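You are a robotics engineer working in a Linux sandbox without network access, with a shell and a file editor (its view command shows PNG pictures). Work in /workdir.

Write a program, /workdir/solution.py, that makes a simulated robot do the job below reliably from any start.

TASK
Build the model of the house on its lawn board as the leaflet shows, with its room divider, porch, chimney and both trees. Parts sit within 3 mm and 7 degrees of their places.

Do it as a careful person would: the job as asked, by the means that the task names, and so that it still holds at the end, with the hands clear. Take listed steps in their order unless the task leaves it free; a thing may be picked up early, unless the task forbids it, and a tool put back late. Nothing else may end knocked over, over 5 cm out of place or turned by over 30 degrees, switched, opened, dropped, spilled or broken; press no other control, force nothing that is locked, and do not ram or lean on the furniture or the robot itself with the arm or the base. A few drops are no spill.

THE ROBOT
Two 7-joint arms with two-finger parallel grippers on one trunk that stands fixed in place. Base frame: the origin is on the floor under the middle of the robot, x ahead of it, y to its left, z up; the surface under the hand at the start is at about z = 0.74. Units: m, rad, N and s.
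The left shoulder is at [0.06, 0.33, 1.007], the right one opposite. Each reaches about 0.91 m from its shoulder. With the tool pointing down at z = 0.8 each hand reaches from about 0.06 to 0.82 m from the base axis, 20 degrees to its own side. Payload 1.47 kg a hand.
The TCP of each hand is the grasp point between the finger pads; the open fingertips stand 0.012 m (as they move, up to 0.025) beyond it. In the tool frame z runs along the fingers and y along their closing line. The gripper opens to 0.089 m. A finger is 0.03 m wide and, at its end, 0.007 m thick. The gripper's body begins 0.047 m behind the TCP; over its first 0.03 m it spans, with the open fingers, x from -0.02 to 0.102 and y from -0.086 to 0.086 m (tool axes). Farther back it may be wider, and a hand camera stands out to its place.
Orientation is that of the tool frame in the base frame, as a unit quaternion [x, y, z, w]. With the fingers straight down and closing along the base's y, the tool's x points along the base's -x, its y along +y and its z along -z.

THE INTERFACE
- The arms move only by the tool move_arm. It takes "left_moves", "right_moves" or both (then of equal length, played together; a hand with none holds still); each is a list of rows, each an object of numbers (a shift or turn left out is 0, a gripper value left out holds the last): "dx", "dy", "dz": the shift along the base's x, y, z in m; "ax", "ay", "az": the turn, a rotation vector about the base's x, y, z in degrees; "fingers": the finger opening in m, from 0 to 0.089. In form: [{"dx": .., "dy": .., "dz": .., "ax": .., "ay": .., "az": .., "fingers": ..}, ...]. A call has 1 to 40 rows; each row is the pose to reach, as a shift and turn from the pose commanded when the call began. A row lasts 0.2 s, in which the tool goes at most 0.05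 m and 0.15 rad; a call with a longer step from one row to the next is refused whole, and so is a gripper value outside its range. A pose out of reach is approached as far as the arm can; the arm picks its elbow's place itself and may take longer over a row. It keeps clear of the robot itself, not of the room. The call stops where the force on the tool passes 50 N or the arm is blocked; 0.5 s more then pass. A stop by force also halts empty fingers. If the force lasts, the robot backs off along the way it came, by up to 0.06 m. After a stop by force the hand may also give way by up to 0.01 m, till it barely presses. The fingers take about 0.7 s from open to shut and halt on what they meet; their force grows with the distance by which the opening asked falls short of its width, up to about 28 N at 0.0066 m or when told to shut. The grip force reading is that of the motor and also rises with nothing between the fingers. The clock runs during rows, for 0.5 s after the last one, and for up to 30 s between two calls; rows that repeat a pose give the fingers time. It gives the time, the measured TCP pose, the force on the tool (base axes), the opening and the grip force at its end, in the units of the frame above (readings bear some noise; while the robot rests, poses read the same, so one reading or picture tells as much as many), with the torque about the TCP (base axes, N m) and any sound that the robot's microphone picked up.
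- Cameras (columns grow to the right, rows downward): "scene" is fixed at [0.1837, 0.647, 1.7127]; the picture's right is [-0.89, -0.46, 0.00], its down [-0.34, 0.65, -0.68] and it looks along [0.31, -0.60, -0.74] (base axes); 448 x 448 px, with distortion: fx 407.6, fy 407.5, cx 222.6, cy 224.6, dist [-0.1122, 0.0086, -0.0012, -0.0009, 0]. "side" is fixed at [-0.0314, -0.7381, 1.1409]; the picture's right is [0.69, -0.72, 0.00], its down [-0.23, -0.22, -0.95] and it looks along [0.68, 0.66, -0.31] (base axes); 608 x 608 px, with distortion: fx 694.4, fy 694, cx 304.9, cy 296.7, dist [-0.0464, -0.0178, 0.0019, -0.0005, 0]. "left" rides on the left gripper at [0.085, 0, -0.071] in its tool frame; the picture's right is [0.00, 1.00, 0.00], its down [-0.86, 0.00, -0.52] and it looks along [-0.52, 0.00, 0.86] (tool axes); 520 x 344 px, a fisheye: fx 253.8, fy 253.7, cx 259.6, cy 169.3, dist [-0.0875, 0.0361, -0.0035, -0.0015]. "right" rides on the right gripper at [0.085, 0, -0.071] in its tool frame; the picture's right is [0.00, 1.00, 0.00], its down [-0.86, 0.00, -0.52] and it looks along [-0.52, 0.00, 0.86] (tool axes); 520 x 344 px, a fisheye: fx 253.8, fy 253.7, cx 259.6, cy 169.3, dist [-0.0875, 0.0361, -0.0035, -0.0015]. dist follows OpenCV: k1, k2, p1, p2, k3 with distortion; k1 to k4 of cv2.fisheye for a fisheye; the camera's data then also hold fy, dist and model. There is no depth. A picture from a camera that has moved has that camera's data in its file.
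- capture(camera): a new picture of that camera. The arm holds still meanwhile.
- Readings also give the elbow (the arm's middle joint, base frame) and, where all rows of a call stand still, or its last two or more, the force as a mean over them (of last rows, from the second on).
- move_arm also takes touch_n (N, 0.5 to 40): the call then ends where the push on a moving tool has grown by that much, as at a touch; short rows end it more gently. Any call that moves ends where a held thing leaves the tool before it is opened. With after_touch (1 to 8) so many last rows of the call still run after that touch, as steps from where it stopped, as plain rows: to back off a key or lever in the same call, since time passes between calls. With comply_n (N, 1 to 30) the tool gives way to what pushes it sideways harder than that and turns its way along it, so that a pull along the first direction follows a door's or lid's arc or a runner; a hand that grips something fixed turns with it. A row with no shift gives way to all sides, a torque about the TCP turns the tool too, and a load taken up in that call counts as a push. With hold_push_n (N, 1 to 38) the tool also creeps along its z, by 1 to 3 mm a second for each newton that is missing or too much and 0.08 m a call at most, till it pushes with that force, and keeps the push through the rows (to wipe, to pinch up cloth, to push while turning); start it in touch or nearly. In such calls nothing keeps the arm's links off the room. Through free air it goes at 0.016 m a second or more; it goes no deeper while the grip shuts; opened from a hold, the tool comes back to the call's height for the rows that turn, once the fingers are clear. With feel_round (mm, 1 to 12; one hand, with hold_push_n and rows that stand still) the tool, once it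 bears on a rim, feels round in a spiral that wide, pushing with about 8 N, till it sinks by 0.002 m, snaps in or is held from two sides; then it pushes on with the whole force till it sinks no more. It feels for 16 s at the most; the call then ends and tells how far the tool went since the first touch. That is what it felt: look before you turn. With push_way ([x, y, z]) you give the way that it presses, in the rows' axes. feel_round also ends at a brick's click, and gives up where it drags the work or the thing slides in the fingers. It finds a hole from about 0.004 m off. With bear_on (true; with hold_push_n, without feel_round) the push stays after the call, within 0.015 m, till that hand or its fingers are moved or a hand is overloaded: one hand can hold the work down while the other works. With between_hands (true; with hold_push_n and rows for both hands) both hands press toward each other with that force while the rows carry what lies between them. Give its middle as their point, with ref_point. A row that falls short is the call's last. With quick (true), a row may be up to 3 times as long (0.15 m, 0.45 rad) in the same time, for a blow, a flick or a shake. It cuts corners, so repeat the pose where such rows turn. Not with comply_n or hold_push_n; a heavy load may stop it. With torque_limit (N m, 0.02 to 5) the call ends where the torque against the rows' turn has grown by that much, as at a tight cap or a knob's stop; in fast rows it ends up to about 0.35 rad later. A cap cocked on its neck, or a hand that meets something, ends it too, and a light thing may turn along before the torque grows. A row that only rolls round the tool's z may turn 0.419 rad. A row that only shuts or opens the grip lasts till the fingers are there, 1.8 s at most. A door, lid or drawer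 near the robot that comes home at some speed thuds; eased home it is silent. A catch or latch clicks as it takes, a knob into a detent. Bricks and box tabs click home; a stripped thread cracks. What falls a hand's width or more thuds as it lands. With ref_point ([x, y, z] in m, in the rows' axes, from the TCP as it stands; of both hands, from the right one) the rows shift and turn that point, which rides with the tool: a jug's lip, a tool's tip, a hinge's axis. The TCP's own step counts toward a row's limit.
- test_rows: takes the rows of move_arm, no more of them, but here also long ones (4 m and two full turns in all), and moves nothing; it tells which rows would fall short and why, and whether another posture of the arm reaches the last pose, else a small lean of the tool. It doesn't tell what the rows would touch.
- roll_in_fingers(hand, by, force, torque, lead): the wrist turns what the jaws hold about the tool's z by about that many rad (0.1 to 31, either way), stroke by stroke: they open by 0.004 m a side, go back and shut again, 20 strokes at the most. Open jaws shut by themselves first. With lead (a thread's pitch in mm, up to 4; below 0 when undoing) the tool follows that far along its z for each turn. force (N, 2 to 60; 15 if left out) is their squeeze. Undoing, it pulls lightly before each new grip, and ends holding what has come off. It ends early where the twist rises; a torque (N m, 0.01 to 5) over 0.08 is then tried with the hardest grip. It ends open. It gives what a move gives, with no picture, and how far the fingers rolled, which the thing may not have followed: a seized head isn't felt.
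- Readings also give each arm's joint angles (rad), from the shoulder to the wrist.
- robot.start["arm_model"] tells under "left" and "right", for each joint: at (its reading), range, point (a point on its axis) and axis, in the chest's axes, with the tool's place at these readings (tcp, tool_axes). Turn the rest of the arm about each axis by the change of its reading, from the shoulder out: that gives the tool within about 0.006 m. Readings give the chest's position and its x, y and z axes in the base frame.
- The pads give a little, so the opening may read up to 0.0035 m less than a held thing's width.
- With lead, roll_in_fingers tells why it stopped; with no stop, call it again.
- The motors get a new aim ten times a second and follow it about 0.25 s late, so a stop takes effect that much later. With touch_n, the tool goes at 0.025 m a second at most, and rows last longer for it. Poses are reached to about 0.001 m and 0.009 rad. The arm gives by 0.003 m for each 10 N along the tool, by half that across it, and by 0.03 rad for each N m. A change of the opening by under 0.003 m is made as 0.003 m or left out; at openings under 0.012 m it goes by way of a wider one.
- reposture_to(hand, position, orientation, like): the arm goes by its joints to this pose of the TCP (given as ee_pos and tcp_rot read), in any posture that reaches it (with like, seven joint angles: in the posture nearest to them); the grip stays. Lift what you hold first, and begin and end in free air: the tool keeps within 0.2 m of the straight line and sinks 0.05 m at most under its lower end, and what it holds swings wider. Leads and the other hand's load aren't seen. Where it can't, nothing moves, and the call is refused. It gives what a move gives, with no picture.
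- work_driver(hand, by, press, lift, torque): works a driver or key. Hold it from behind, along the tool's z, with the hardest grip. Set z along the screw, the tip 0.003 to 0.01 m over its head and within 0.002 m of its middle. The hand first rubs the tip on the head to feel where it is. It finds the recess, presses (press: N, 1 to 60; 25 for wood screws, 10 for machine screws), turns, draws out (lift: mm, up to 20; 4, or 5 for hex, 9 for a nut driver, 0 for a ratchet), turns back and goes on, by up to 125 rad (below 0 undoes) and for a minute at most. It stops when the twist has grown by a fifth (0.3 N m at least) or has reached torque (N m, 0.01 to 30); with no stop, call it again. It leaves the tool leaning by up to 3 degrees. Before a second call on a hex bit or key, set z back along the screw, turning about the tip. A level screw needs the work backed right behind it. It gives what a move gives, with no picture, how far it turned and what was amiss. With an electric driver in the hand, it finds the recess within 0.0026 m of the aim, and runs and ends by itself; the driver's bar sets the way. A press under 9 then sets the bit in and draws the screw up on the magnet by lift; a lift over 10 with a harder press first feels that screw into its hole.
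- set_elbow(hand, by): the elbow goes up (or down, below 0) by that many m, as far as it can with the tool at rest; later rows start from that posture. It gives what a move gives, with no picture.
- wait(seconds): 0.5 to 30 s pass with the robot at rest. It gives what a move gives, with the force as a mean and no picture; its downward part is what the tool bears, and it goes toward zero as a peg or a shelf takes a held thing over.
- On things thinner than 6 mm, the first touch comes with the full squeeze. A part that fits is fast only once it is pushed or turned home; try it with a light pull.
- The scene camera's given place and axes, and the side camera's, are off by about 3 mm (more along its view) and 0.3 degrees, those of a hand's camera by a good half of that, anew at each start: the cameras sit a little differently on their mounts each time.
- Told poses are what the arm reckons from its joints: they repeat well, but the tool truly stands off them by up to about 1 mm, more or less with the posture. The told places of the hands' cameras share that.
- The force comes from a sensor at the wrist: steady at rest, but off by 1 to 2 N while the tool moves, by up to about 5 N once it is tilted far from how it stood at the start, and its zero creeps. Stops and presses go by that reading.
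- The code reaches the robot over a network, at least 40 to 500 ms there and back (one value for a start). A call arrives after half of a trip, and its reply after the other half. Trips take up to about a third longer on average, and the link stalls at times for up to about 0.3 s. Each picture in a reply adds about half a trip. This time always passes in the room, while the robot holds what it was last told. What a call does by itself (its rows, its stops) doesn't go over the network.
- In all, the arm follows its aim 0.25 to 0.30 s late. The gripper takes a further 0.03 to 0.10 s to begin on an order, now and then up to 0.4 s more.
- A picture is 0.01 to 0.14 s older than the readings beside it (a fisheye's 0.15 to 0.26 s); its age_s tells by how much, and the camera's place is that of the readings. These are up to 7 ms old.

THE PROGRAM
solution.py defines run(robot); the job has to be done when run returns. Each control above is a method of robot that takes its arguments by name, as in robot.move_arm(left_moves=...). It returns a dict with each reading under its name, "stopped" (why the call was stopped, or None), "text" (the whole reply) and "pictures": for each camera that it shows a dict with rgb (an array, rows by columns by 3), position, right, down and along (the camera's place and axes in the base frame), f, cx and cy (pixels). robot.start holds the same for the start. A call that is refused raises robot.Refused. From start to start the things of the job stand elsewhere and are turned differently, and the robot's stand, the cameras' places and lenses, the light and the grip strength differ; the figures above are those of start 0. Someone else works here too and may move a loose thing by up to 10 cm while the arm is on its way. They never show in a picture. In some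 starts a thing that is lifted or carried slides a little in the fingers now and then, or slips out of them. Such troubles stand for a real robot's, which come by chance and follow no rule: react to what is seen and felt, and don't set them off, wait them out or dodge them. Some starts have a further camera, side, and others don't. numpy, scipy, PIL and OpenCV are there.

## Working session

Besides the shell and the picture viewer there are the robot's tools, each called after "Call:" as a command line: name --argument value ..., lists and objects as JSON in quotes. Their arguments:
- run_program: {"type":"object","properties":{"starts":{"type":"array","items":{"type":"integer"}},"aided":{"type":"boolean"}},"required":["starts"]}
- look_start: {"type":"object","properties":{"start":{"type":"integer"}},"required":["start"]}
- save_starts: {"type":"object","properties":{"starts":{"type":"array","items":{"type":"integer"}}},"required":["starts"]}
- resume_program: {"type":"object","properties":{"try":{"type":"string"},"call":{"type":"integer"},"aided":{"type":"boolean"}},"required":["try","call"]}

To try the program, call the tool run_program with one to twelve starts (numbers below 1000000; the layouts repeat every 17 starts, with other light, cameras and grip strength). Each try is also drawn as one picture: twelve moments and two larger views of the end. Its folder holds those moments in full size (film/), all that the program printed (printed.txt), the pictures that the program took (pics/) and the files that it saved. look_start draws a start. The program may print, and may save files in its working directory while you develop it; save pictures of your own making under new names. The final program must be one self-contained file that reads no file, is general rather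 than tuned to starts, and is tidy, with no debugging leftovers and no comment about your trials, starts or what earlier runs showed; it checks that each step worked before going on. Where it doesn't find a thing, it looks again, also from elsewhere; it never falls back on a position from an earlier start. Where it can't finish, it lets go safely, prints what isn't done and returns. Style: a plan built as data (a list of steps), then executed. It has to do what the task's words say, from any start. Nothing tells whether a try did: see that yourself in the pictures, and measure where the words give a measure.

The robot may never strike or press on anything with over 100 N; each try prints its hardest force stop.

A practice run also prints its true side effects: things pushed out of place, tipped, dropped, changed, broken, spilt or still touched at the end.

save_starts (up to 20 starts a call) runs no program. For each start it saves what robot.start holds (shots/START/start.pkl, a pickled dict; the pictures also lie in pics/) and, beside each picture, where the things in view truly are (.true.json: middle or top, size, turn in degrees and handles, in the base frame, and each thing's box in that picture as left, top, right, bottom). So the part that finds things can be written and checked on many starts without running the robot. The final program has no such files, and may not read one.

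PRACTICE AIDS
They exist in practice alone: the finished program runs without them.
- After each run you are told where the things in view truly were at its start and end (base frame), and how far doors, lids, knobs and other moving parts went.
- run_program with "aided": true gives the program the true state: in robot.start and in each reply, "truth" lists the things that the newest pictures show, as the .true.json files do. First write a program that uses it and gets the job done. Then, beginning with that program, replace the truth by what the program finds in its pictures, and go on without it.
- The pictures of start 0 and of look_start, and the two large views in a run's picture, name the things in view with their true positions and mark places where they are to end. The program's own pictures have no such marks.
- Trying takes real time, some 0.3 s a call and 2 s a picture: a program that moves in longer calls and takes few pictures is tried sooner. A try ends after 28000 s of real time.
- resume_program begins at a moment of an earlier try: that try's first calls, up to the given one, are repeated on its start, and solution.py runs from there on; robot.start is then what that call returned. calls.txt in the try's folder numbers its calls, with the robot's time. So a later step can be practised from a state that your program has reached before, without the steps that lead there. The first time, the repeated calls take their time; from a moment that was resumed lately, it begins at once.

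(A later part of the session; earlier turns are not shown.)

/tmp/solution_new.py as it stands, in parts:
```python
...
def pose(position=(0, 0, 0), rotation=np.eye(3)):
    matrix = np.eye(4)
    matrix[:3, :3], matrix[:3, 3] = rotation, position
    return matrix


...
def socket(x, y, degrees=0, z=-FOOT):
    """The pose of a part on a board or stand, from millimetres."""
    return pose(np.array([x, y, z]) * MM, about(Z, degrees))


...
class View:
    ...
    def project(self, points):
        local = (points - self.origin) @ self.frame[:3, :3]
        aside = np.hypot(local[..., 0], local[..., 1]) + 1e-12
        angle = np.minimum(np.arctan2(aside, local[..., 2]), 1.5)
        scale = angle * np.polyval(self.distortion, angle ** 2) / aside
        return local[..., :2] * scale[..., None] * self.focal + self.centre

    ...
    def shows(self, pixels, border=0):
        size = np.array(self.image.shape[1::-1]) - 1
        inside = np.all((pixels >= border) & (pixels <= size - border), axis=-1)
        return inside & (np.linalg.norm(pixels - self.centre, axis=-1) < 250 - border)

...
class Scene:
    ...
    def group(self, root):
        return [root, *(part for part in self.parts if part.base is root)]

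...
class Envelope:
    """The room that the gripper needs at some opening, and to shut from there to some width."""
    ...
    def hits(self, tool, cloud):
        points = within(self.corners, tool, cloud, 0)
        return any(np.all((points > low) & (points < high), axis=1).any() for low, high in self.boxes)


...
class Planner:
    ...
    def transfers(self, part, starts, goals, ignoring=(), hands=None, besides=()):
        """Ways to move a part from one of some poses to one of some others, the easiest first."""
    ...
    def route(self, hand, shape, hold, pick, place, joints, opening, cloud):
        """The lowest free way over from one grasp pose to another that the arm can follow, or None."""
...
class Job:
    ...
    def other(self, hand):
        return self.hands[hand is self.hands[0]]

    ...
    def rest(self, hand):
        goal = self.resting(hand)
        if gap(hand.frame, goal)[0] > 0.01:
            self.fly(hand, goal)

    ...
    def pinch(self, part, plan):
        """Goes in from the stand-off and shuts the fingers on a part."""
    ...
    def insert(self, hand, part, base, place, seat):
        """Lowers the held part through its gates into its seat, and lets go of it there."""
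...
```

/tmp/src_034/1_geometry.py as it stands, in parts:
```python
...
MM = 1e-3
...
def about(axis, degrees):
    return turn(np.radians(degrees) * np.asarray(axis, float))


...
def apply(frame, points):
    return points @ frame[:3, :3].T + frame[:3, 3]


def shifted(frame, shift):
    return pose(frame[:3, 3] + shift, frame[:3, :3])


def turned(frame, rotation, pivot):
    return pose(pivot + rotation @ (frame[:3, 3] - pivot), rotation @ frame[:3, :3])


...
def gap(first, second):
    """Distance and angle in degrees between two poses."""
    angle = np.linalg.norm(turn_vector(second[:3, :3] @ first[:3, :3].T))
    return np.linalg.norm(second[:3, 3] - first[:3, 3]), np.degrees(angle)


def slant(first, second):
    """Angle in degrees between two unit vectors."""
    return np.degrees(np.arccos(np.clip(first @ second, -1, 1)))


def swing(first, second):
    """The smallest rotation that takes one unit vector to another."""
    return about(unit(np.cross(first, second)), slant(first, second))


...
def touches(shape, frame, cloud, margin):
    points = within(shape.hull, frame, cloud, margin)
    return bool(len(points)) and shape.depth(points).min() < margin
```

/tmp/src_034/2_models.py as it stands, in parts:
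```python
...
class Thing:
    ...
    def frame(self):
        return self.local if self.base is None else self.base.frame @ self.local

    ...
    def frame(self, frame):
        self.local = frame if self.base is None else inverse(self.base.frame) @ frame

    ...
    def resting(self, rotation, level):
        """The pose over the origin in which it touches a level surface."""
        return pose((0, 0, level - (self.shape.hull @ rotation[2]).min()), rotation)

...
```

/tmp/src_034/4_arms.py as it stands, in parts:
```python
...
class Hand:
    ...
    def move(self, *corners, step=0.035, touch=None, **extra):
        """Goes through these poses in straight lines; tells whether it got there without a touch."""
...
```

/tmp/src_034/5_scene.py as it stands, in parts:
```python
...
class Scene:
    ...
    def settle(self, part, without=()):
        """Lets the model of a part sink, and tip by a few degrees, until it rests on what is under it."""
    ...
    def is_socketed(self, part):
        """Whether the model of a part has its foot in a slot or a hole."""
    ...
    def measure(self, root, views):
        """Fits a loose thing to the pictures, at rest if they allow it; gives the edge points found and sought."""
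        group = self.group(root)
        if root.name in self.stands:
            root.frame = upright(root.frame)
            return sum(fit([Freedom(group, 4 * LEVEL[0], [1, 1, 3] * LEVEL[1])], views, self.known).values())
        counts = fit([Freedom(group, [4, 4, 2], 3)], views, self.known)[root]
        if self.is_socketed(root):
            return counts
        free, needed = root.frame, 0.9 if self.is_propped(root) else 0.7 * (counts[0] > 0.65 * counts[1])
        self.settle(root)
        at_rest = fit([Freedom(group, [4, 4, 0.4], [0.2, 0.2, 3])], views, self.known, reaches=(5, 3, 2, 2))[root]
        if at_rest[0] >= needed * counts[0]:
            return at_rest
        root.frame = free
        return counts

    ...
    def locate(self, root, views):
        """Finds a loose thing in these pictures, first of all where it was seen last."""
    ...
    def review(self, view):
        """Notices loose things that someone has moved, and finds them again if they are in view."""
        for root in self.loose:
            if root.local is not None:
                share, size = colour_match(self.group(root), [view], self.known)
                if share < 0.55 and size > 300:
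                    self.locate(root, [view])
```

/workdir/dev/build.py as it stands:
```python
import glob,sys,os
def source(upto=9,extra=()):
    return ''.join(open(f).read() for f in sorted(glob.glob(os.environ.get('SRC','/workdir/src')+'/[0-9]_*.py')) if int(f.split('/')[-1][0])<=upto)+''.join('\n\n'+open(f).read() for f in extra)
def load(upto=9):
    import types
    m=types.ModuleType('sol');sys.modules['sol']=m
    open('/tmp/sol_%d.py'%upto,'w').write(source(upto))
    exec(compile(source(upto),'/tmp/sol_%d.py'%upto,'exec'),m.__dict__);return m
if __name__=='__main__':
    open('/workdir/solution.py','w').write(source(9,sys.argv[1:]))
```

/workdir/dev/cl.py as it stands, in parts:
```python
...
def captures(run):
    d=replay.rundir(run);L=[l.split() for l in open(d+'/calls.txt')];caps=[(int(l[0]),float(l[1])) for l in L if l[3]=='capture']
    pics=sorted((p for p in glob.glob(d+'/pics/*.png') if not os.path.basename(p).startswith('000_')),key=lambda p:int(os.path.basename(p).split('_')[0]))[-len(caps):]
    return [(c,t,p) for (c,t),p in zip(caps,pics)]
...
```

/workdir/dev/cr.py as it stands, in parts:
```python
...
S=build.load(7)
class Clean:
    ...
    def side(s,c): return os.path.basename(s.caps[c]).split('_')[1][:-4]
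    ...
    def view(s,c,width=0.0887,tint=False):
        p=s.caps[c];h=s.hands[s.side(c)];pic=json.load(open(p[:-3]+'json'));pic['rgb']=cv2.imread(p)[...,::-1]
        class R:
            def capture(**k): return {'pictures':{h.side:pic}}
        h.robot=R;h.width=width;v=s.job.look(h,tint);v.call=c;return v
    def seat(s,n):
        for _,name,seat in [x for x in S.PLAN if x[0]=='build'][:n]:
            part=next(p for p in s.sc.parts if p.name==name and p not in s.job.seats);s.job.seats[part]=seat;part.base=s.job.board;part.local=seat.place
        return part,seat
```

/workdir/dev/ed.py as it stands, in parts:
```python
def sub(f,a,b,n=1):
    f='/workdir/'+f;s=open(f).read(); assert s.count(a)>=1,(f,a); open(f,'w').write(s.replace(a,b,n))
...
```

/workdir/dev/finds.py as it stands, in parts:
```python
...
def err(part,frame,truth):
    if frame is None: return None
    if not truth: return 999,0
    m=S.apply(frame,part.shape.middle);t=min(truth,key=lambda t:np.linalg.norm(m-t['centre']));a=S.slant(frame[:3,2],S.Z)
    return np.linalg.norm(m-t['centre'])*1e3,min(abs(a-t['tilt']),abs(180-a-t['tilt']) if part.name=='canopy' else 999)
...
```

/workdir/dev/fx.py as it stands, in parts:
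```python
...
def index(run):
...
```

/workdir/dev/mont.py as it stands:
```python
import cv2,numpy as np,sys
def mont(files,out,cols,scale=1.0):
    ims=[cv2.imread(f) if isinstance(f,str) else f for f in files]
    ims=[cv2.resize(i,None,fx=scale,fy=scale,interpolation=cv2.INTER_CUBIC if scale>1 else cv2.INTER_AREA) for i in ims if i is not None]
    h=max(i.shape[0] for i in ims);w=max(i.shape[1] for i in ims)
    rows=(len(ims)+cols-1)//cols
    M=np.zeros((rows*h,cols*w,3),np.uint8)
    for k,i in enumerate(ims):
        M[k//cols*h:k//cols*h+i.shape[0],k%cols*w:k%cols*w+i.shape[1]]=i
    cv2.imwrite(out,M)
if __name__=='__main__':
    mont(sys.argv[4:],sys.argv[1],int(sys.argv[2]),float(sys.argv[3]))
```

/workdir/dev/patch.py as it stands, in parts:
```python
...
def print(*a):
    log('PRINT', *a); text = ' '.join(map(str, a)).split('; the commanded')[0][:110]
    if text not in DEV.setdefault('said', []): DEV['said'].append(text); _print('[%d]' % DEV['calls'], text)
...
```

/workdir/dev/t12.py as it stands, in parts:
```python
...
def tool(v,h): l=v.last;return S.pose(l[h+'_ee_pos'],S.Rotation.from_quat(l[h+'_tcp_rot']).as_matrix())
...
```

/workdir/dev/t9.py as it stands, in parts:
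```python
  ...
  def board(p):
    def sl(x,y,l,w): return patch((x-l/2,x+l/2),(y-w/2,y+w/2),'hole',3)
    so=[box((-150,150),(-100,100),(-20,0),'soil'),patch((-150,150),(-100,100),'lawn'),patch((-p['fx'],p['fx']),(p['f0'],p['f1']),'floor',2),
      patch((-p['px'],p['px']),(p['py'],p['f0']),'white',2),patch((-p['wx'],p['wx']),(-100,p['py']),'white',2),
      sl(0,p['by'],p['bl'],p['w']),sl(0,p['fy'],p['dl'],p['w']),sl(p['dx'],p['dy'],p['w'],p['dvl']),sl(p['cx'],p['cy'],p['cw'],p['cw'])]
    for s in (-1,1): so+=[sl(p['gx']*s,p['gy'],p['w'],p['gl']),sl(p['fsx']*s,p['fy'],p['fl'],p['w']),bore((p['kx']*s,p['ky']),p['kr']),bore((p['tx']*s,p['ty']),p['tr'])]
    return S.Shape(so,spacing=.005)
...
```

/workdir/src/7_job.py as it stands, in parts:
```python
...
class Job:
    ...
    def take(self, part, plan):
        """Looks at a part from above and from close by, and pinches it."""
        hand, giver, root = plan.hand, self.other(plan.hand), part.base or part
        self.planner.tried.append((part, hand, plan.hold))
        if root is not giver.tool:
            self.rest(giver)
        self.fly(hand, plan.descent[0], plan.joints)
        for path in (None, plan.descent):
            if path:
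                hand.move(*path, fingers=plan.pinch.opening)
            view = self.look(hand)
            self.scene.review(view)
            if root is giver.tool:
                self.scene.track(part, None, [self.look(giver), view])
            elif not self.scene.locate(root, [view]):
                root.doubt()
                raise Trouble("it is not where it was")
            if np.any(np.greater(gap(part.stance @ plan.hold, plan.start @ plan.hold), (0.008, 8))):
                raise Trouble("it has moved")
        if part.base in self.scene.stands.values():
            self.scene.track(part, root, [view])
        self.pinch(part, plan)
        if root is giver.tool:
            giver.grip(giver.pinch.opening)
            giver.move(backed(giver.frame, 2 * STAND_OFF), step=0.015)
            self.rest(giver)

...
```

```bash
cd /workdir/dev; export OMP_NUM_THREADS=1 OPENBLAS_NUM_THREADS=1; grep -h "has moved" ../runs/027_start*/printed.txt ../runs/023_start*/printed.txt | sort | uniq -c; grep -n "def upright" -A6 ../src/1_geometry.py; grep -n "def turned" -A6 ../src/1_geometry.py; grep -n "maple" ../src/2_models.py; sed -n 345,400p ../src/6_planner.py; grep -n "class Freedom" -A32 ../src/3_vision.py; cat finds.py | head -60; D=0.5 python3 cl.py 35.171 1230 1280 0.615 0.0 0.79 0.09
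```

```text
      7 canopy: it has moved
      2 column: it has moved
      6 maple: it has moved
99:def upright(frame):
100-    return pose(frame[:3, 3], swing(frame[:3, 2], Z) @ frame[:3, :3])
101-
102-
103-class Solid:
104-    """A convex body of one colour, given by its corners in millimetres."""
105-
65:def turned(frame, rotation, pivot):
66-    return pose(pivot + rotation @ (frame[:3, 3] - pivot), rotation @ frame[:3, :3])
67-
68-
69-def between(first, second, share):
70-    rotation = turn(share * turn_vector(second[:3, :3] @ first[:3, :3].T)) @ first[:3, :3]
71-    return pose((1 - share) * first[:3, 3] + share * second[:3, 3], rotation)
116:        "maple": Shape([post(4, 28, "bark"), lathe(ball, "orange", sides=24)], spacing=2 * MM),
122:ROUND = ("column", "maple", "fir")
127:         "canopy": [(Y, 90), (X, 90)], "fir": [(Y, 101), (Y, 64)], "maple": [(Y, 70)],
    def arrival(self, hand, pick, envelope, cloud):
        """The posture at a grasp, that at the flying height over it, and the way down to the stand-off."""
        path = self.ascent(hand, backed(pick, STAND_OFF))
        if len(path) < 3:
            path.append(backed(path[-1], 0.08))
        low = hand.arm.posture(pick)
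        high = None if low is None else hand.arm.follow(path, low)
        if high is not None and not any(envelope.hits(tool, cloud) for tool in path):
            return low, high, path[::-1]

    def route(self, hand, shape, hold, pick, place, joints, opening, cloud):
        """The lowest free way over from one grasp pose to another that the arm can follow, or None."""
        if np.all(np.less(gap(pick, place), (0.015, 12))):
            return [shifted(pick, 0.012 * Z), shifted(place, 0.014 * Z)]
        change = Rotation.from_matrix(place[:3, :3] @ pick[:3, :3].T)
        spin = (2 * np.arctan2(*change.as_quat()[2:]) + np.pi) % (2 * np.pi) - np.pi
        lean = turn_vector(turn(-spin * Z) @ change.as_matrix())
        envelope, inward = Envelope(opening, 0.01, 0.01), unit((hand.arm.shoulder - pick[:3, 3]) * [1, 1, 0])
        for spin, bow in itertools.product((spin, spin - 2 * np.pi * np.sign(spin)), (0, 0.08)):
            count = 2 + int(max(gap(pick, place)[0] / 0.03, (abs(spin) + np.linalg.norm(lean)) / 0.13))
            path = np.array([pose(between(pick, place, share)[:3, 3] + bow * np.sin(np.pi * share) * inward,
                                  turn(share * spin * Z) @ turn(share * lean) @ pick[:3, :3])
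                             for share in np.linspace(0, 1, count)])
            path[:, 2, 3] += 0.03
            if hand.arm.stretch(path).max() > 0.99 or hand.arm.follow(path, joints) is None:
                continue
            for tool in path:
                while envelope.hits(tool, cloud) or touches(shape, tool @ inverse(hold), cloud, 0.015) \
                        or min(envelope.extent(tool, 2).min(), apply(tool @ inverse(hold), shape.hull)[:, 2].min()) \
                        < self.scene.table + 0.015:
                    tool[2, 3] += 0.01
            steps = np.abs(np.arange(count)[:, None] - np.arange(count))
            path[:, 2, 3] = np.max(path[:, 2, 3] - 0.012 * np.maximum(steps - 1, 0), axis=1)
            if hand.arm.stretch(path).max() < 0.99 and hand.arm.follow([*path, place], joints) is not None:
                return list(path)

    def onward(self, hand, part, goal):
        """The way for a part that is in the hand already, or None; the elbow may have to shift on it."""
        hold, cloud = inverse(part.local), self.scene.cloud(without=[part])
        for joints in (each for each in (hand.joints, hand.arm.posture(hand.frame)) if each is not None):
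            route = self.route(hand, part.shape, hold, hand.frame, goal @ hold, joints, hand.width, cloud)
            if route and (joints is hand.joints or hand.can_follow([*route[::4], route[-1], goal @ hold])):
                return route

    def restings(self, hand, part, spots):
        """Poses on some spots, and ways there, in which a hand can let go of the part that it holds."""
        goals = (np.array(spots).reshape(-1, 1, 4, 4) @ part.symmetries()).reshape(-1, 4, 4)
        envelope, cloud = Envelope(hand.pinch.opening, 0.5 * MM), self.scene.cloud(without=[part])
        costs = self.strain(goals @ inverse(part.local), envelope, 1)[self.hands.index(hand)]
        for k in np.argsort(costs)[:40]:
            if costs[k] < np.inf and not envelope.hits(goals[k] @ inverse(part.local), cloud):
                if route := self.onward(hand, part, goals[k]):
                    yield goals[k], route

    def spots(self, part, reserved):
        """Free places on the table for a part: first as it lies now, but turned anyhow, and the roomiest first."""
193:class Freedom:
194-    """Things, or a camera, that may be off as one: by about shift (mm) and tilt (degrees)."""
195-
196-    def __init__(self, members, shift, tilt, axes=np.eye(3), pivot=None):
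197-        self.members, self.axes = members, axes
198-        self.pivot = members[0].middle if pivot is None else pivot
199-        self.spread = np.r_[np.ones(3) * MM * shift, np.ones(3) * np.radians(tilt)]
200-
201-    def slopes(self, points, ways):
202-        return np.hstack([ways @ self.axes, np.cross(points - self.pivot, ways) @ self.axes])
203-
204-    def moved(self, frame, change):
205-        return shifted(turned(frame, turn(self.axes @ change[3:]), self.pivot), self.axes @ change[:3])
206-
207-
208-def fit(freedoms, views, things, reaches=(8, 5, 3, 2, 2)):
209-    """Moves things and cameras until the model's edges lie on those in the pictures.
210-
211-    Gives, for each of the things, how many of its edge points were found and how many were sought.
212-    """
213-    starts = {member: member.frame for freedom in freedoms for member in freedom.members}
214-    movers = [member for member in starts if isinstance(member, Thing)]
215-    pairs, things = list(itertools.product(views, movers)), [*movers, *things]
216-    stiffness = np.diag(np.concatenate([freedom.spread for freedom in freedoms]) ** -2)
217-    change = np.zeros(len(stiffness))
218-    for reach in reaches:
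219-        found = [find_edges(view, thing, things, reach) for view, thing in pairs]
220-        slopes = np.vstack([np.hstack([each.slopes(*edges[:2]) * ((thing in each.members) - (view in each.members))
221-                                       for each in freedoms]) for (view, thing), edges in zip(pairs, found)])
222-        offsets, worth, distinct = (np.concatenate([edges[k] for edges in found]) for k in (2, 3, 4))
223-        step = np.zeros(len(change))
224-        for width in np.geomspace(reach, max(0.7, reach / 4), 5):
225-            weights = worth / (1 + ((offsets - slopes @ step) / width) ** 2) ** 2
# finds.py [pattern]: the current locate on saved cases
import build,pickle,glob,sys,time,numpy as np,os,cv2
from mont import mont
np.set_printoptions(precision=0,suppress=True,linewidth=200)
S=build.load(5)
TRUE={'board':'lawn board','divider':'room divider','gable':'gable wall','door':'model door','column':'porch column','fir':'model fir','maple':'model maple','chimney':'model chimney','canopy':'porch canopy','roof':'model roof'}
def load(f):
    r=pickle.load(open(f,'rb'));sc=S.Scene();ev=sc.everything;sc.table=r['table']
    for t,(l,b) in zip(ev,r['things']): t.local,t.base=l,None if b is None else ev[b]
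    if 'bounds' in r: sc.bounds=r['bounds']
    else:
        st=pickle.load(open('/workdir/runs/014_start%s/step1.pkl'%os.path.basename(f).split('_')[0].split('.')[1],'rb'))['state'];sc.bounds=st['area']+[(0,-.11),(0,.11)];sc.bounds[0,0]=st['things'][0][0][0,3]-.214;sc.bounds[1,0]=max(st['area'][1,0],st['things'][0][0][0,3]+.18)
    views=[]
    for d in r['views']:
        v=S.View.__new__(S.View);v.__dict__.update(d);v.image=d['image'].astype(np.float32);v._maps=None;v.table=sc.table
        v.grippers=[t for f,w in d['hands'] for t in (S.Thing('fingers',S.finger_shape(round(w,3)),f),S.Thing('body',S.gripper_shade(round(w,3)),f))];views.append(v)
    part=ev[r['part']]
    truth=[t for v in views for t in v.truth if t['name']==TRUE.get(part.name,part.name)]
    truth=[t for t in truth if all(np.linalg.norm(o.middle-t['centre'])>.008 for o in sc.known if o is not part and o.name==part.name)]
    return r,sc,part,views,truth
def err(part,frame,truth):
    if frame is None: return None
    if not truth: return 999,0
    m=S.apply(frame,part.shape.middle);t=min(truth,key=lambda t:np.linalg.norm(m-t['centre']));a=S.slant(frame[:3,2],S.Z)
    return np.linalg.norm(m-t['centre'])*1e3,min(abs(a-t['tilt']),abs(180-a-t['tilt']) if part.name=='canopy' else 999)
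def crop(part,views,c,label,size=250):
    v=min(views,key=lambda v:np.linalg.norm(c-v.origin)*(1+np.linalg.norm(v.project(c)-v.centre)/200)*(3-2*S.visible(v,(c+.01*S.Z)[None],[])[0]));px=v.project(c)
    r=int(max(30,(part.shape.radius+.03)*254/np.linalg.norm(c-v.origin)))
    im=cv2.getRectSubPix(np.clip(255*(v.image[...,::-1]/255)**.7,0,255).astype(np.uint8),(2*r,2*r),tuple(map(float,px)));s=size/(2*r);im=cv2.resize(im,(size,size),interpolation=cv2.INTER_CUBIC)
    if part.local is not None:
        for q in v.project(S.apply(part.frame,part.shape.hull[::max(1,len(part.shape.hull)//16)])): cv2.circle(im,tuple(((q-px+r)*s).astype(int)),2,(0,255,255),-1)
    im=im[::-1,::-1].copy();cv2.putText(im,label,(3,14),0,.45,(0,0,255),1);return im
if __name__=='__main__':
    fs=sorted(f for p in sys.argv[2:] for f in glob.glob('/workdir/data/finds/'+p));k,n=map(int,sys.argv[1].split('/'));E=[];T=[]
    for f in fs[k::n]:
        r,sc,part,views,truth=load(f);t=time.time();ok=sc.locate(part,views);T.append(time.time()-t);name=os.path.basename(f)[:-4]
        new,old=err(part,part.local if ok else None,truth),err(part,r['old'],truth);E.append([*(old or (np.nan,)*2),*(new or (np.nan,)*2)])
        bad=lambda e:(e is None and bool(truth)) or (e is not None and (e[0]>5 or e[1]>5))
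        if bad(new) or bad(old): print('BAD ' if bad(new) else 'ok  ',name,len(views),'old',old and np.array(old),'new',new and np.array(new),'tilt',truth and truth[0]['tilt'],flush=True)
        if bad(new): cv2.imwrite('/tmp/bad_%s.png'%name,crop(part,views,np.array(truth[0]['centre']) if truth else part.middle,name))
    print(len(E),'median',np.nanmedian(E,axis=0).round(1).tolist(),'time %.1f max %.1f'%(np.mean(T),max(T)))
6
```

View /workdir/view/a.png

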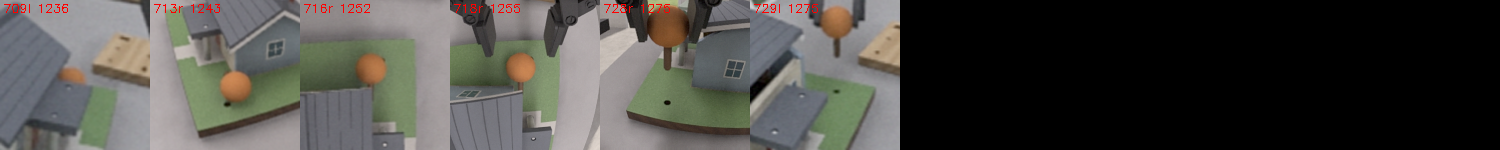

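```bash
cd /workdir/dev; export OMP_NUM_THREADS=1 OPENBLAS_NUM_THREADS=1; grep -n "def touches" -A8 ../src/*.py | cut -c1-150; grep -n "self.centre" ../src/1_geometry.py ../src/2_models.py; grep -n "def shift(" -A12 ../src/4_arms.py; grep -n "def move(" -A32 ../src/4_arms.py
python3 - <<'EOF'
from ed import *
sub(S,"""        self.settle(root)
        at_rest =""","""        if root.name == "maple" and free[2, 2] > 0.8:       # its crown often hides the trunk, which alone shows a tilt
            root.frame = turned(free, swing(free[:3, 2], Z), apply(free, root.shape.centre))
        self.settle(root)
        at_rest =""")
sub(P,'''    def onward(self, hand, part, goal):''','''    def way_out(self, hand, part):
        """The shortest level shift that takes a pinched part from under the eaves; None if it isn't under them."""
        eaves = self.scene.cloud(without=[each for each in self.scene.known if each.name not in ("roof", "canopy")
                                          or each.base is not self.scene.stands["board"]])
        eaves = eaves[eaves[:, 2] > apply(part.frame, part.shape.hull)[:, 2].max()]
        cloud, envelope = self.scene.cloud(without=[part]), Envelope(hand.width, 0, 2 * MM)

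        def hooks(way, margin):
            return any(touches(part.shape, shifted(part.frame, way + lift * MM * Z), eaves, margin)
                       for lift in range(0, 120, 6))

        if hooks(0, 2 * MM) and not self.scene.is_socketed(part):
            for length, heading in itertools.product(range(10, 80, 5), range(0, 360, 30)):
                way = length * MM * about(Z, heading) @ X
                steps = [share * way + 4 * MM * Z for share in (0.3, 0.6, 1)]
                if not hooks(way, 7 * MM) and not any(touches(part.shape, shifted(part.frame, step), cloud, 0)
                                                      or envelope.hits(shifted(hand.frame, step), cloud)
                                                      for step in steps):
                    return way

    def onward(self, hand, part, goal):''')
sub(J,"""            self.rest(giver)

    @staticmethod""","""            self.rest(giver)
        elif root is part and (way := self.planner.way_out(hand, part)) is not None:
            hand.move(shifted(hand.frame, 4 * MM * Z), shifted(hand.frame, 4 * MM * Z + way), step=0.005)
            plan.route.insert(0, shifted(plan.route[0], way))

    @staticmethod""")
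EOF
sed -n '/def cloud(self, without/,+2p' ../src/5_scene.py
cat > x.py <<'EOF'
from cr import *
import sys,time
np.set_printoptions(precision=1,suppress=True,linewidth=200)
run=sys.argv[1];true=np.array(eval(sys.argv[2]))
c=Clean(run);sc=c.sc
m=next(p for p in sc.parts if p.name=='maple')
print('survey',m.middle/S.MM-true,S.slant(m.frame[:3,2],S.Z),flush=True)
c.seat(11)
next(p for p in sc.parts if p.name=='fir').local=None
caps=cl.captures(run);t0,t1=map(float,sys.argv[3:5]);first=True
for call,t,p in caps:
    if not t0<t<t1: continue
    v=cl.view(p,S);px=v.project(true/1e3)
    h=c.hands[c.side(call)];o=c.job.other(h);o.tool.frame=c.job.resting(o)
    if not v.shows(px) or np.linalg.norm(v.origin-true/1e3)>0.37 or np.linalg.norm(px-v.centre)>170: continue
    v=c.view(call)
    sc.review(v);b=m.frame
    r=sc.locate(m,[v])
    print(run,call,c.side(call),r,m.middle/S.MM-true,'tilt %.1f'%S.slant(m.frame[:3,2],S.Z),np.array(S.gap(b,m.frame))*[1000,1],flush=True)
    if not r: m.local=b
EOF
(timeout 150 python3 x.py 35.171 "614,-138,772" 915 1143 > /tmp/a.txt 2>&1 &  timeout 150 python3 x.py 35.165 "770,-275,772" 700 1050 > /tmp/b.txt 2>&1; wait); cat /tmp/a.txt /tmp/b.txt
```

```text
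../src/1_geometry.py:214:def touches(shape, frame, cloud, margin):
../src/1_geometry.py-215-    points = within(shape.hull, frame, cloud, margin)
../src/1_geometry.py-216-    return bool(len(points)) and shape.depth(points).min() < margin
../src/1_geometry.py:178:        self.centre = self.points.mean(axis=0)
127:    def shift(self, way, **options):
128-        return self.move(shifted(self.frame, way), **options)
129-
130-    def approach(self, goal):
131-        """Goes gently to a pose that is close to the table or the work."""
132-        if not self.move(goal, step=0.005, touch=5):
133-            if gap(self.frame, goal)[0] > 0.004:
134-                raise Trouble("the fingers met something")
135-            self.shift(1.5 * MM * Z)
136-
137-    def hover(self, height):
138-        """Feels for the surface that should be this far under the fingertips, and goes to that height over it."""
139-        start = self.frame
110:    def move(self, *corners, step=0.035, touch=None, **extra):
111-        """Goes through these poses in straight lines; tells whether it got there without a touch."""
112-        path = trace([self.frame, *corners], step) + [corners[-1]]
113-        for part in np.array_split(path, (len(path) + 19) // 20):
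114-            reply = self.order("move_arm", **self.rows(part, **extra), **({"touch_n": touch} if touch else {}))
115-            if reply["stopped"] and touch and "as much as was asked" in reply["stopped"]:
116-                return False
117-            if reply["stopped"]:
118-                raise Trouble(reply["stopped"].split(";")[0])
119-            if "out of reach" in reply["text"]:
120-                back = 0.015 * unit((self.arm.shoulder - self.frame[:3, 3]) * [1, 1, 0]) + 0.01 * Z
121-                self.order("move_arm", **self.rows([shifted(self.frame, back)] * 2), touch_n=5)
122-                raise Trouble(f"the {self.side} hand can't reach that far")
123-        if not touch and gap(self.frame, corners[-1])[0] > 0.003:       # the arm had given way to a push before
124-            self.order("move_arm", **self.rows(trace([self.frame, corners[-1]], 0.01)))
125-        return True
126-
127-    def shift(self, way, **options):
128-        return self.move(shifted(self.frame, way), **options)
129-
130-    def approach(self, goal):
131-        """Goes gently to a pose that is close to the table or the work."""
132-        if not self.move(goal, step=0.005, touch=5):
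133-            if gap(self.frame, goal)[0] > 0.004:
134-                raise Trouble("the fingers met something")
135-            self.shift(1.5 * MM * Z)
136-
137-    def hover(self, height):
138-        """Feels for the surface that should be this far under the fingertips, and goes to that height over it."""
139-        start = self.frame
140-        missed = self.shift(-(height + 0.003) * Z, step=1.5 * MM, touch=3)
141-        self.move(start if missed else shifted(self.frame, height * Z))
142-
    def cloud(self, without=()):
        return np.vstack([apply(thing.frame, thing.shape.cloud) for thing in self.known if thing not in without])

survey [1.5 0.4 0. ] 0.008327148375752132
35.171 538 right True [ 1.4  0.7 -0.1] tilt 0.0 [0.3 0. ]
35.171 547 right True [2.6 2.4 0. ] tilt 0.0 [2.1 0. ]
35.171 550 right True [-0.7  1.7 -0.1] tilt 0.0 [3.4 0. ]
35.171 559 right True [ 2.9  2.8 -0. ] tilt 0.0 [3.8 0. ]
35.171 578 right True [ 1.3  0.4 -0.1] tilt 0.0 [2.9 0. ]
35.171 582 right True [ 1.1  0.8 -0.1] tilt 0.0 [0.4 0. ]
35.171 589 right True [ 1.3  1.4 -0. ] tilt 0.0 [0.7 0. ]
35.171 592 right True [-0.5  0.1 -0.1] tilt 0.0 [2.3 0. ]
35.171 599 right True [ 1.3  1.6 -0. ] tilt 0.0 [2.3 0. ]
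35.171 602 right True [ 1.7  1.2 -0.1] tilt 0.0 [0.6 0. ]
35.171 609 right True [ 1.1  1.5 -0. ] tilt 0.0 [0.7 0. ]
35.171 613 left True [-0.9  1.8 -0.1] tilt 0.0 [2. 0.]
35.171 619 right True [ 1.6  1.9 -0. ] tilt 0.0 [2.5 0. ]
35.171 623 left True [ 0.1  2.4 -0.1] tilt 0.0 [1.6 0. ]
35.171 629 right True [ 1.4  1.7 -0. ] tilt 0.0 [1.5 0. ]
35.171 633 left True [ 0.1  1.5 -0.1] tilt 0.0 [1.3 0. ]
35.171 639 right True [ 1.3  1.4 -0. ] tilt 0.0 [1.3 0. ]
35.171 642 right True [ 1.   2.  -0.1] tilt 0.0 [0.6 0. ]
35.171 649 right True [ 1.2  1.5 -0.1] tilt 0.0 [0.5 0. ]
35.171 653 left True [ 0.6  1.6 -0.1] tilt 0.0 [0.6 0. ]
35.171 655 left True [0.7 1.7 0.2] tilt 0.0 [0.3 0. ]
survey [ 1.1 -0.4 -0.1] 0.013386272350998377
35.165 436 right True [ 0.2  0.  -0.1] tilt 0.0 [0.9 0. ]
35.165 443 right True [-0.4 -0.  -0.1] tilt 0.0 [0.6 0. ]
35.165 465 right True [ 1.   1.3 -0.1] tilt 0.0 [1.9 0. ]
35.165 467 right True [ 57.7  12.5 -18.1] tilt 69.2 [0.  0.1]
35.165 480 right True [ 49.4  -1.5 -16.8] tilt 74.1 [57.3 85.3]
35.165 492 right True [ 49.9   1.2 -17.9] tilt 69.2 [10.  13.3]
35.165 504 right True [ 50.5   2.1 -17.9] tilt 69.2 [2.4 2.6]
35.165 506 right True [ 48.3   2.1 -16.8] tilt 74.6 [5.2 5.7]
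```

```bash
cd /workdir/dev; export OMP_NUM_THREADS=1 OPENBLAS_NUM_THREADS=1
python3 - <<'EOF'
from ed import *
sub(P,'''        eaves = self.scene.cloud(without=[each for each in self.scene.known if each.name not in ("roof", "canopy")
                                          or each.base is not self.scene.stands["board"]])
        eaves = eaves[eaves[:, 2] > apply(part.frame, part.shape.hull)[:, 2].max()]
        cloud, envelope = self.scene.cloud(without=[part]), Envelope(hand.width, 0, 2 * MM)

        def hooks(way, margin):
            return any(touches(part.shape, shifted(part.frame, way + lift * MM * Z), eaves, margin)
                       for lift in range(0, 120, 6))
''','''        model, top = self.scene.group(self.scene.stands["board"]), apply(part.frame, part.shape.hull)[:, 2].max()
        eaves = [apply(each.frame, each.shape.cloud) for each in model if each.name in ("roof", "canopy")]
        cloud, envelope = self.scene.cloud(without=[part]), Envelope(hand.width, 0, 2 * MM)

        def hooks(way, margin):
            return any(touches(part.shape, shifted(part.frame, way + lift * MM * Z), points[points[:, 2] > top], margin)
                       for points in eaves for lift in range(0, 120, 6))
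''')
EOF
grep -n "def within" -A6 ../src/1_geometry.py; D=0.5 python3 cl.py 35.165 0 1050 0.79 -0.275 0.765 0.08; awk '$1>=430 && $1<=560' ../runs/035_start165/calls.txt | awk '{printf "%s %s %s| ", $1,$2,substr($4,1,4)} END {print ""}' | fold -w 220
```

```text
204:def within(corners, frame, cloud, margin):
205-    """Those points of a cloud that lie in the box round some corners, in the frame of these corners."""
206-    outer = apply(frame, corners)
207-    low, high = outer.min(axis=0) - 2 * abs(margin), outer.max(axis=0) + 2 * abs(margin)
208-    for axis in (2, 1, 0):
209-        cloud = cloud[(cloud[:, axis] > low[axis]) & (cloud[:, axis] < high[axis])]
210-    points = apply(inverse(frame), cloud)
86
430 708.6 move| 431 709.9 move| 432 711.5 move| 433 714.9 move| 434 715.0 test| 435 718.4 move| 436 718.5 capt| 437 718.7 capt| 438 722.9 move| 439 724.0 move| 440 725.0 move| 441 726.0 move| 442 728.7 move| 443 728.8 ca
pt| 444 728.9 capt| 445 733.3 move| 446 736.1 move| 447 738.7 move| 448 738.8 capt| 449 739.0 capt| 450 744.0 move| 451 745.0 move| 452 746.1 move| 453 747.1 move| 454 750.3 move| 455 750.4 capt| 456 750.5 capt| 457 755.
7 move| 458 757.4 move| 459 757.5 capt| 460 757.6 capt| 461 760.8 move| 462 763.1 repo| 463 764.4 move| 464 767.1 repo| 465 767.2 capt| 466 770.0 move| 467 770.1 capt| 468 772.7 move| 469 774.1 move| 470 775.8 move| 471 
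778.1 repo| 472 780.4 repo| 473 780.5 capt| 474 781.6 move| 475 784.4 repo| 476 786.9 repo| 477 787.0 capt| 478 793.2 move| 479 797.7 repo| 480 797.8 capt| 481 800.1 move| 482 801.6 move| 483 805.4 repo| 484 807.6 repo| 
485 807.7 capt| 486 808.8 move| 487 810.9 repo| 488 813.3 repo| 489 813.4 capt| 490 818.0 move| 491 820.8 repo| 492 820.9 capt| 493 822.3 move| 494 823.7 move| 495 825.8 repo| 496 828.8 repo| 497 828.9 capt| 498 830.0 mo
ve| 499 832.2 repo| 500 834.7 repo| 501 834.8 capt| 502 839.4 move| 503 841.9 repo| 504 842.0 capt| 505 845.7 move| 506 845.8 capt| 507 846.2 test| 508 847.3 move| 509 849.5 move| 510 850.7 move| 511 852.4 move| 512 856.
8 move| 513 856.9 test| 514 861.5 move| 515 861.6 capt| 516 861.8 capt| 517 864.8 move| 518 867.8 move| 519 869.0 move| 520 870.7 move| 521 870.8 capt| 522 872.8 move| 523 876.0 repo| 524 877.8 move| 525 882.7 repo| 526 
882.8 capt| 527 885.9 move| 528 886.0 capt| 529 886.2 test| 530 887.3 move| 531 889.7 move| 532 891.1 move| 533 892.8 move| 534 896.2 move| 535 896.3 test| 536 899.7 move| 537 899.8 capt| 538 900.0 capt| 539 905.2 move| 
540 906.2 move| 541 907.3 move| 542 908.3 move| 543 910.7 move| 544 910.9 capt| 545 911.0 capt| 546 915.8 move| 547 919.3 move| 548 919.4 capt| 549 919.5 capt| 550 925.3 move| 551 926.9 move| 552 927.0 capt| 553 927.2 ca
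pt| 554 930.6 move| 555 932.0 move| 556 933.7 move| 557 935.2 repo| 558 936.4 move| 559 942.8 repo| 560 943.8 move| 
```

View /workdir/view/a.png

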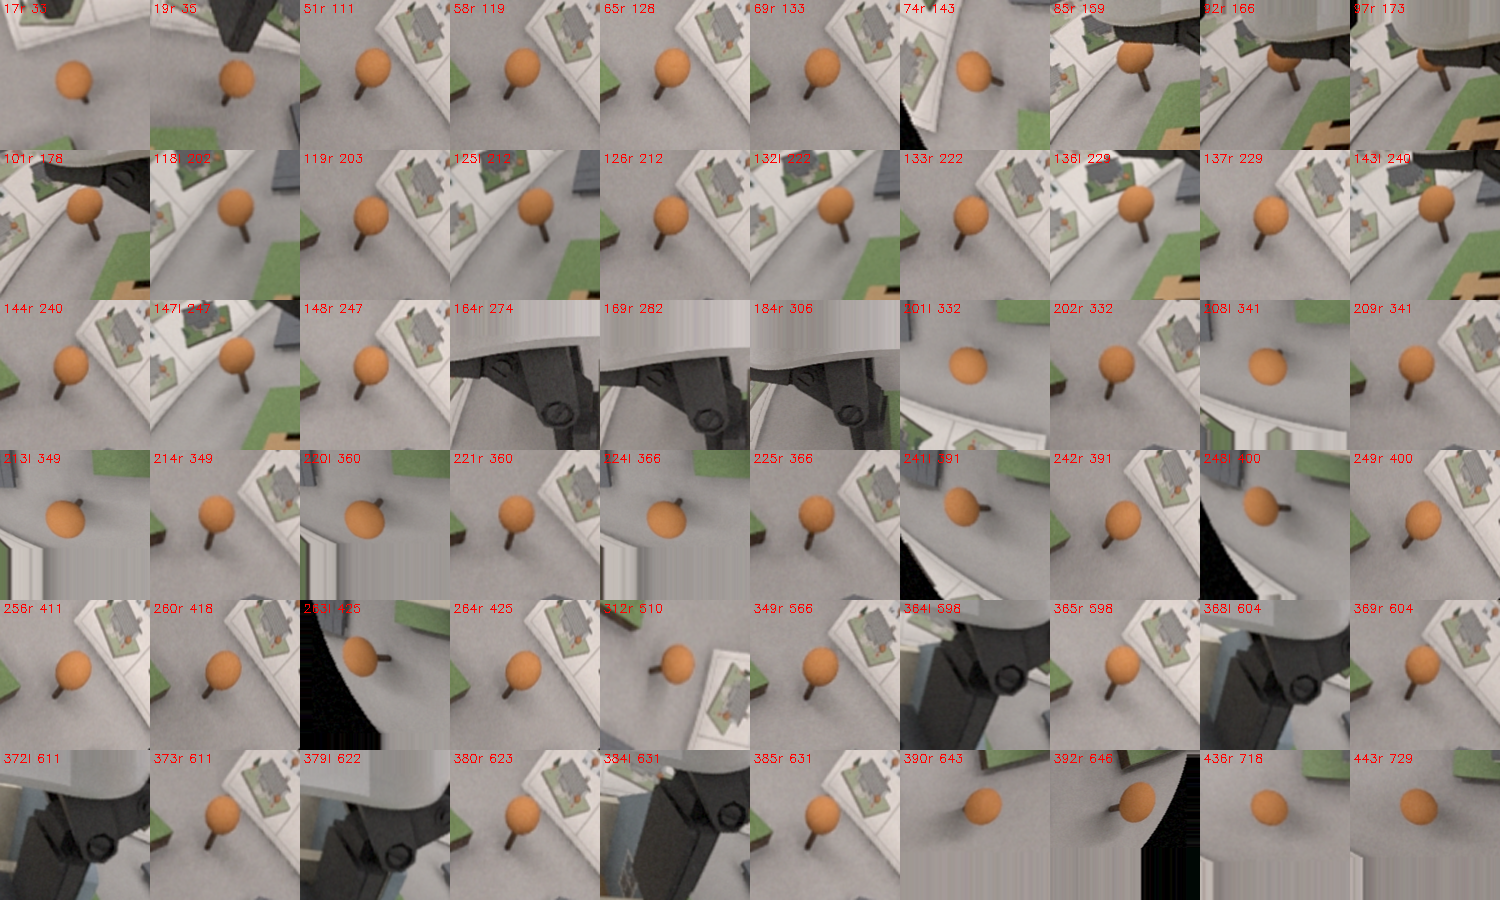

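```bash
cd /workdir/dev; export OMP_NUM_THREADS=1 OPENBLAS_NUM_THREADS=1; D=0.6 python3 cl.py 35.165 745 930 0.79 -0.275 0.765 0.08
```

```text
26
```

View /workdir/view/a.png

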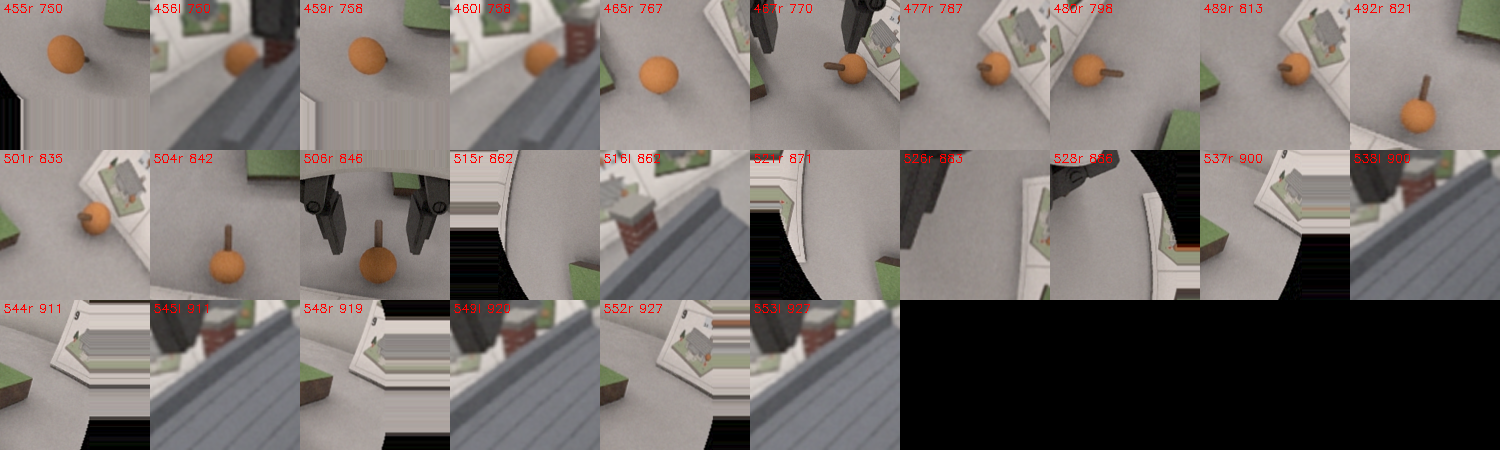

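```bash
cd /workdir/dev; export OMP_NUM_THREADS=1 OPENBLAS_NUM_THREADS=1; ls ../data/finds | grep -c maple; cat > x.py <<'EOF'
from cr import *
import sys,time
np.set_printoptions(precision=1,suppress=True,linewidth=200)
c=Clean('35.171');sc=c.sc;j=c.job
m=next(p for p in sc.parts if p.name=='maple')
h=j.hands[1];h.width=0.038;h.tool.frame=S.pose(m.middle,S.DOWN)
print('no roof',j.planner.way_out(h,m))
c.seat(11)
next(p for p in sc.parts if p.name=='fir').local=None
m.local=None
vs=[c.view(k) for k in (690,692,694,696,700,702,704,706)]
for r in (j.board,sc.stands['rack'],sc.stands['holder'],m): print(r.name,sc.locate(r,vs),r.middle/S.MM,S.slant(r.frame[:3,2],S.Z))
for k in (716,718): print(sc.locate(m,[c.view(k)]),m.middle/S.MM,S.slant(m.frame[:3,2],S.Z),m.frame[:3,3]/S.MM)
for hh in j.hands: hh.tool.frame=j.resting(hh)
import itertools
for plan in itertools.islice(j.planner.transfers(m,[m.stance],[j.board.frame@S.socket(122,-55)]),3):
    h=plan.hand;h.tool.frame=m.frame@plan.hold;h.width=plan.pinch.width;t=time.time()
    w=j.planner.way_out(h,m);print(h.side,'tilt',S.slant(h.frame[:3,2],-S.Z),'way',None if w is None else w/S.MM,'route0',(plan.route[0]-h.frame)[:3,3]/S.MM,'%.1fs'%(time.time()-t))
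EOF
(timeout 200 python3 x.py > /tmp/a.txt 2>&1 &  timeout 200 python3 finds.py 0/1 '*maple*' > /tmp/b.txt 2>&1; wait); cat /tmp/a.txt /tmp/b.txt
```

```text
9
no roof None
board True [665.7 103.7 750. ] 0.08905161532654486
rack True [716.7 426.3 749.3] 0.048933743255924846
holder True [ 550.9 -194.7  748.5] 0.028023983745703508
maple True [623.1   3.5 775.7] 77.35613122145304
True [622.    2.8 773.9] 69.26536136730171 [623.   32.6 762.6]
True [622.1   1.3 773.8] 69.27162437486521 [623.   31.1 762.5]
right tilt 29.271624375091275 way [-13.   -7.5   0. ] route0 [ 0.   0.  90.5] 0.0s
right tilt 29.271624375091275 way [-13.   -7.5   0. ] route0 [ 0.   0.  90.5] 0.0s
right tilt 29.271624375091275 way [-13.   -7.5   0. ] route0 [ 0.   0.  90.5] 0.0s
BAD  14.5_0023_maple_locate 1 old [4. 1.] new [7. 0.] tilt 0
9 median [2.0, 0.4, 2.7, 0.0] time 0.0 max 0.1
```

```bash
cd /workdir/dev; cat colreg.py; cat fx.py; ls ../runs/*/finds.pkl | wc -l; ls ../runs/*/finds.pkl | cut -d/ -f3 | tr '\n' ' '
```

```text
# colreg.py out.pkl : re-runs all recorded column locates
import glob,pickle,sys,time,numpy as np,fx
from finds import S,err
out=[]
for d in sorted(glob.glob('/workdir/runs/0[12]*/finds.pkl')):
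    name=d.split('/')[-2];run='%d.%s'%(int(name[:3]),name.split('start')[1])
    if int(name[:3])<19 or int(name[:3])>21: continue
    for r in fx.index(run)[1]:
        if fx.NAMES[r['part']]!='column': continue
        r,sc,part,views,truth=fx.get(run,r);W=[];w=sc.weigh
        def weigh(root,views):
            x=w(root,views)
            if x[0]>0:
                g=[S.contrasts(v,root,sc.known) for v in views];c=sum(a@s for a,s in g)/max(sum(s.sum() for a,s in g),1e-9)
                W.append((*x,c,*err(root,root.frame,truth),S.slant(root.frame[:3,2],S.Z),root.middle[2]))
            return x
        sc.weigh=weigh;t=time.time();ok=sc.locate(part,views)
        out.append(dict(case='%s:%d'%(run,views[-1].call),n=len(views),truth=bool(truth),err=err(part,part.local,truth) if ok else None,W=W,t=time.time()-t))
        pickle.dump(out,open(sys.argv[1],'wb'))
# fx.py run.start:call:name ... : re-runs recorded locates; picture in view/a.png
import pickle,glob,os,sys,cv2,numpy as np,replay,functools,time
import finds
from finds import S,err,crop,mont
@functools.lru_cache(4)
def index(run):
    d=replay.rundir(run);R=replay.records(d);caps=[k for k,r in enumerate(R) if r[0]=='capture']
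    pics=sorted((p for p in glob.glob(d+'/pics/*.png') if not os.path.basename(p).startswith('000_')),key=lambda p:int(os.path.basename(p).split('_')[0]))[-len(caps):]
    f=open(d+'/finds.pkl','rb') if os.path.exists(d+'/finds.pkl') else None;recs=[]
    while True:
        try: recs.append(pickle.load(f))
        except Exception: break
    first=int(open(d+'/log.txt').readline().split()[0]);caps=[k+max(first-1,0) for k in caps]
    return dict(zip(caps,pics)),recs
NAMES=[t.name for t in S.Scene().everything]
def get(run,r):
    pics=index(run)[0];r=dict(r,views=[dict(v,image=cv2.imread(pics[v['call']])[...,::-1]) for v in r['views']])
    f='/tmp/fx_%d.pkl'%os.getpid();pickle.dump(r,open(f,'wb'));return finds.load(f)
def load(a,k=0):
    run,call,name=a.split(':')[:3];k=int((a.split(':')+[0])[3])
    return get(run,[r for r in index(run)[1] if r['views'][-1]['call']==int(call) and NAMES[r['part']].startswith(name)][k])
if __name__=='__main__':
    ims=[]
    for n in sys.argv[1:]:
        r,sc,part,views,truth=load(n);W=[];m=sc.measure
        def measure(root,views):
            x=m(root,views);e=err(root,root.frame,truth);W.append('%d/%d c%.2f%s(%.0f,%.0f)'%(*x,S.colour_match(sc.group(root),views,sc.known)[0],'p' if root.name not in sc.stands and sc.is_propped(root) else '',*e));return x
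        sc.measure=measure;ok=sc.locate(part,views);print(n,' '.join(W),'=>',ok and np.round(err(part,part.local,truth)),{(tuple(np.round(t['centre'],3).tolist()),t['tilt']) for t in truth})
        if not ok: part.local=None;ims.append(crop(part,views,np.array(truth[0]['centre']),n,300));continue
        c=part.middle;v=min(views,key=lambda v:np.linalg.norm(c-v.origin)*(1+np.linalg.norm(v.project(c)-v.centre)/200))
        ims.append(replay.draw(S,v,[part],sc.known,part,300,pad=20))
    mont(ims,'/workdir/view/a.png',5)
58
018_start0 018_start12 018_start2 018_start3 018_start5 018_start7 018_start8 018_start9 019_start102 019_start103 019_start104 019_start105 019_start106 019_start107 019_start108 019_start109 019_start110 019_start111 019_start112 019_start113 020_start114 020_start115 020_start116 020_start117 020_start118 020_start119 020_start120 020_start121 020_start122 020_start123 020_start124 020_start125 021_start126 021_start127 021_start128 021_start129 021_start130 021_start131 021_start132 021_start133 021_start134 021_start135 021_start136 021_start137 026_start145 029_start151 030_start151 031_start151 032_start151 033_start152 033_start153 033_start154 033_start156 033_start159 033_start161 034_start152 034_start153 034_start156 
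```

View /tmp/bad_14.5_0023_maple_locate.png

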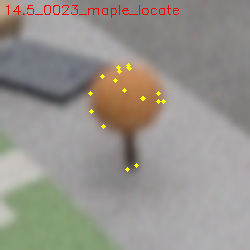

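```bash
cd /workdir/dev; export OMP_NUM_THREADS=1 OPENBLAS_NUM_THREADS=1; cat > mapreg.py <<'EOF'
import glob,pickle,sys,time,numpy as np,fx
from finds import S,err
k=int(sys.argv[1]);E=[];t0=time.time()
for d in sorted(glob.glob('/workdir/runs/0[12]*/finds.pkl'))[k::2]:
    name=d.split('/')[-2];run='%d.%s'%(int(name[:3]),name.split('start')[1])
    if int(name[:3])<19 or int(name[:3])>21: continue
    if time.time()-t0>150: print('cut',run);break
    for r in fx.index(run)[1]:
        if fx.NAMES[r['part']]!='maple' or len(r['views'])>2: continue
        r,sc,part,views,truth=fx.get(run,r)
        if not truth: continue
        ok=sc.locate(part,views);new=err(part,part.local,truth) if ok else (99,99);old=err(part,r['old'],truth) or (99,99)
        E.append((*old,*new))
        if max(new)>5 or max(old)>5: print(run,views[-1].call,len(views),'old %.0f/%.0f new %.0f/%.0f'%(*old,*new),'true tilt',truth[0]['tilt'],'z',truth[0]['centre'][2],flush=True)
E=np.array(E);print(len(E),np.median(E,axis=0).round(2).tolist(),(E>5).sum(axis=0))
EOF
(timeout 200 python3 mapreg.py 0 > /tmp/a.txt 2>&1 &  timeout 200 python3 mapreg.py 1 > /tmp/b.txt 2>&1; wait); cat /tmp/a.txt /tmp/b.txt
```

```text
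25 [2.0, 0.01, 2.0, 0.01] [0 0 0 0]
34 [1.54, 0.01, 1.54, 0.01] [0 0 0 0]
```

```bash
cd /workdir/dev; export OMP_NUM_THREADS=1 OPENBLAS_NUM_THREADS=1; D=0.5 python3 cl.py 35.173 760 1520 0.65 -0.06 0.80 0.14 "" 3
```

```text
41
```

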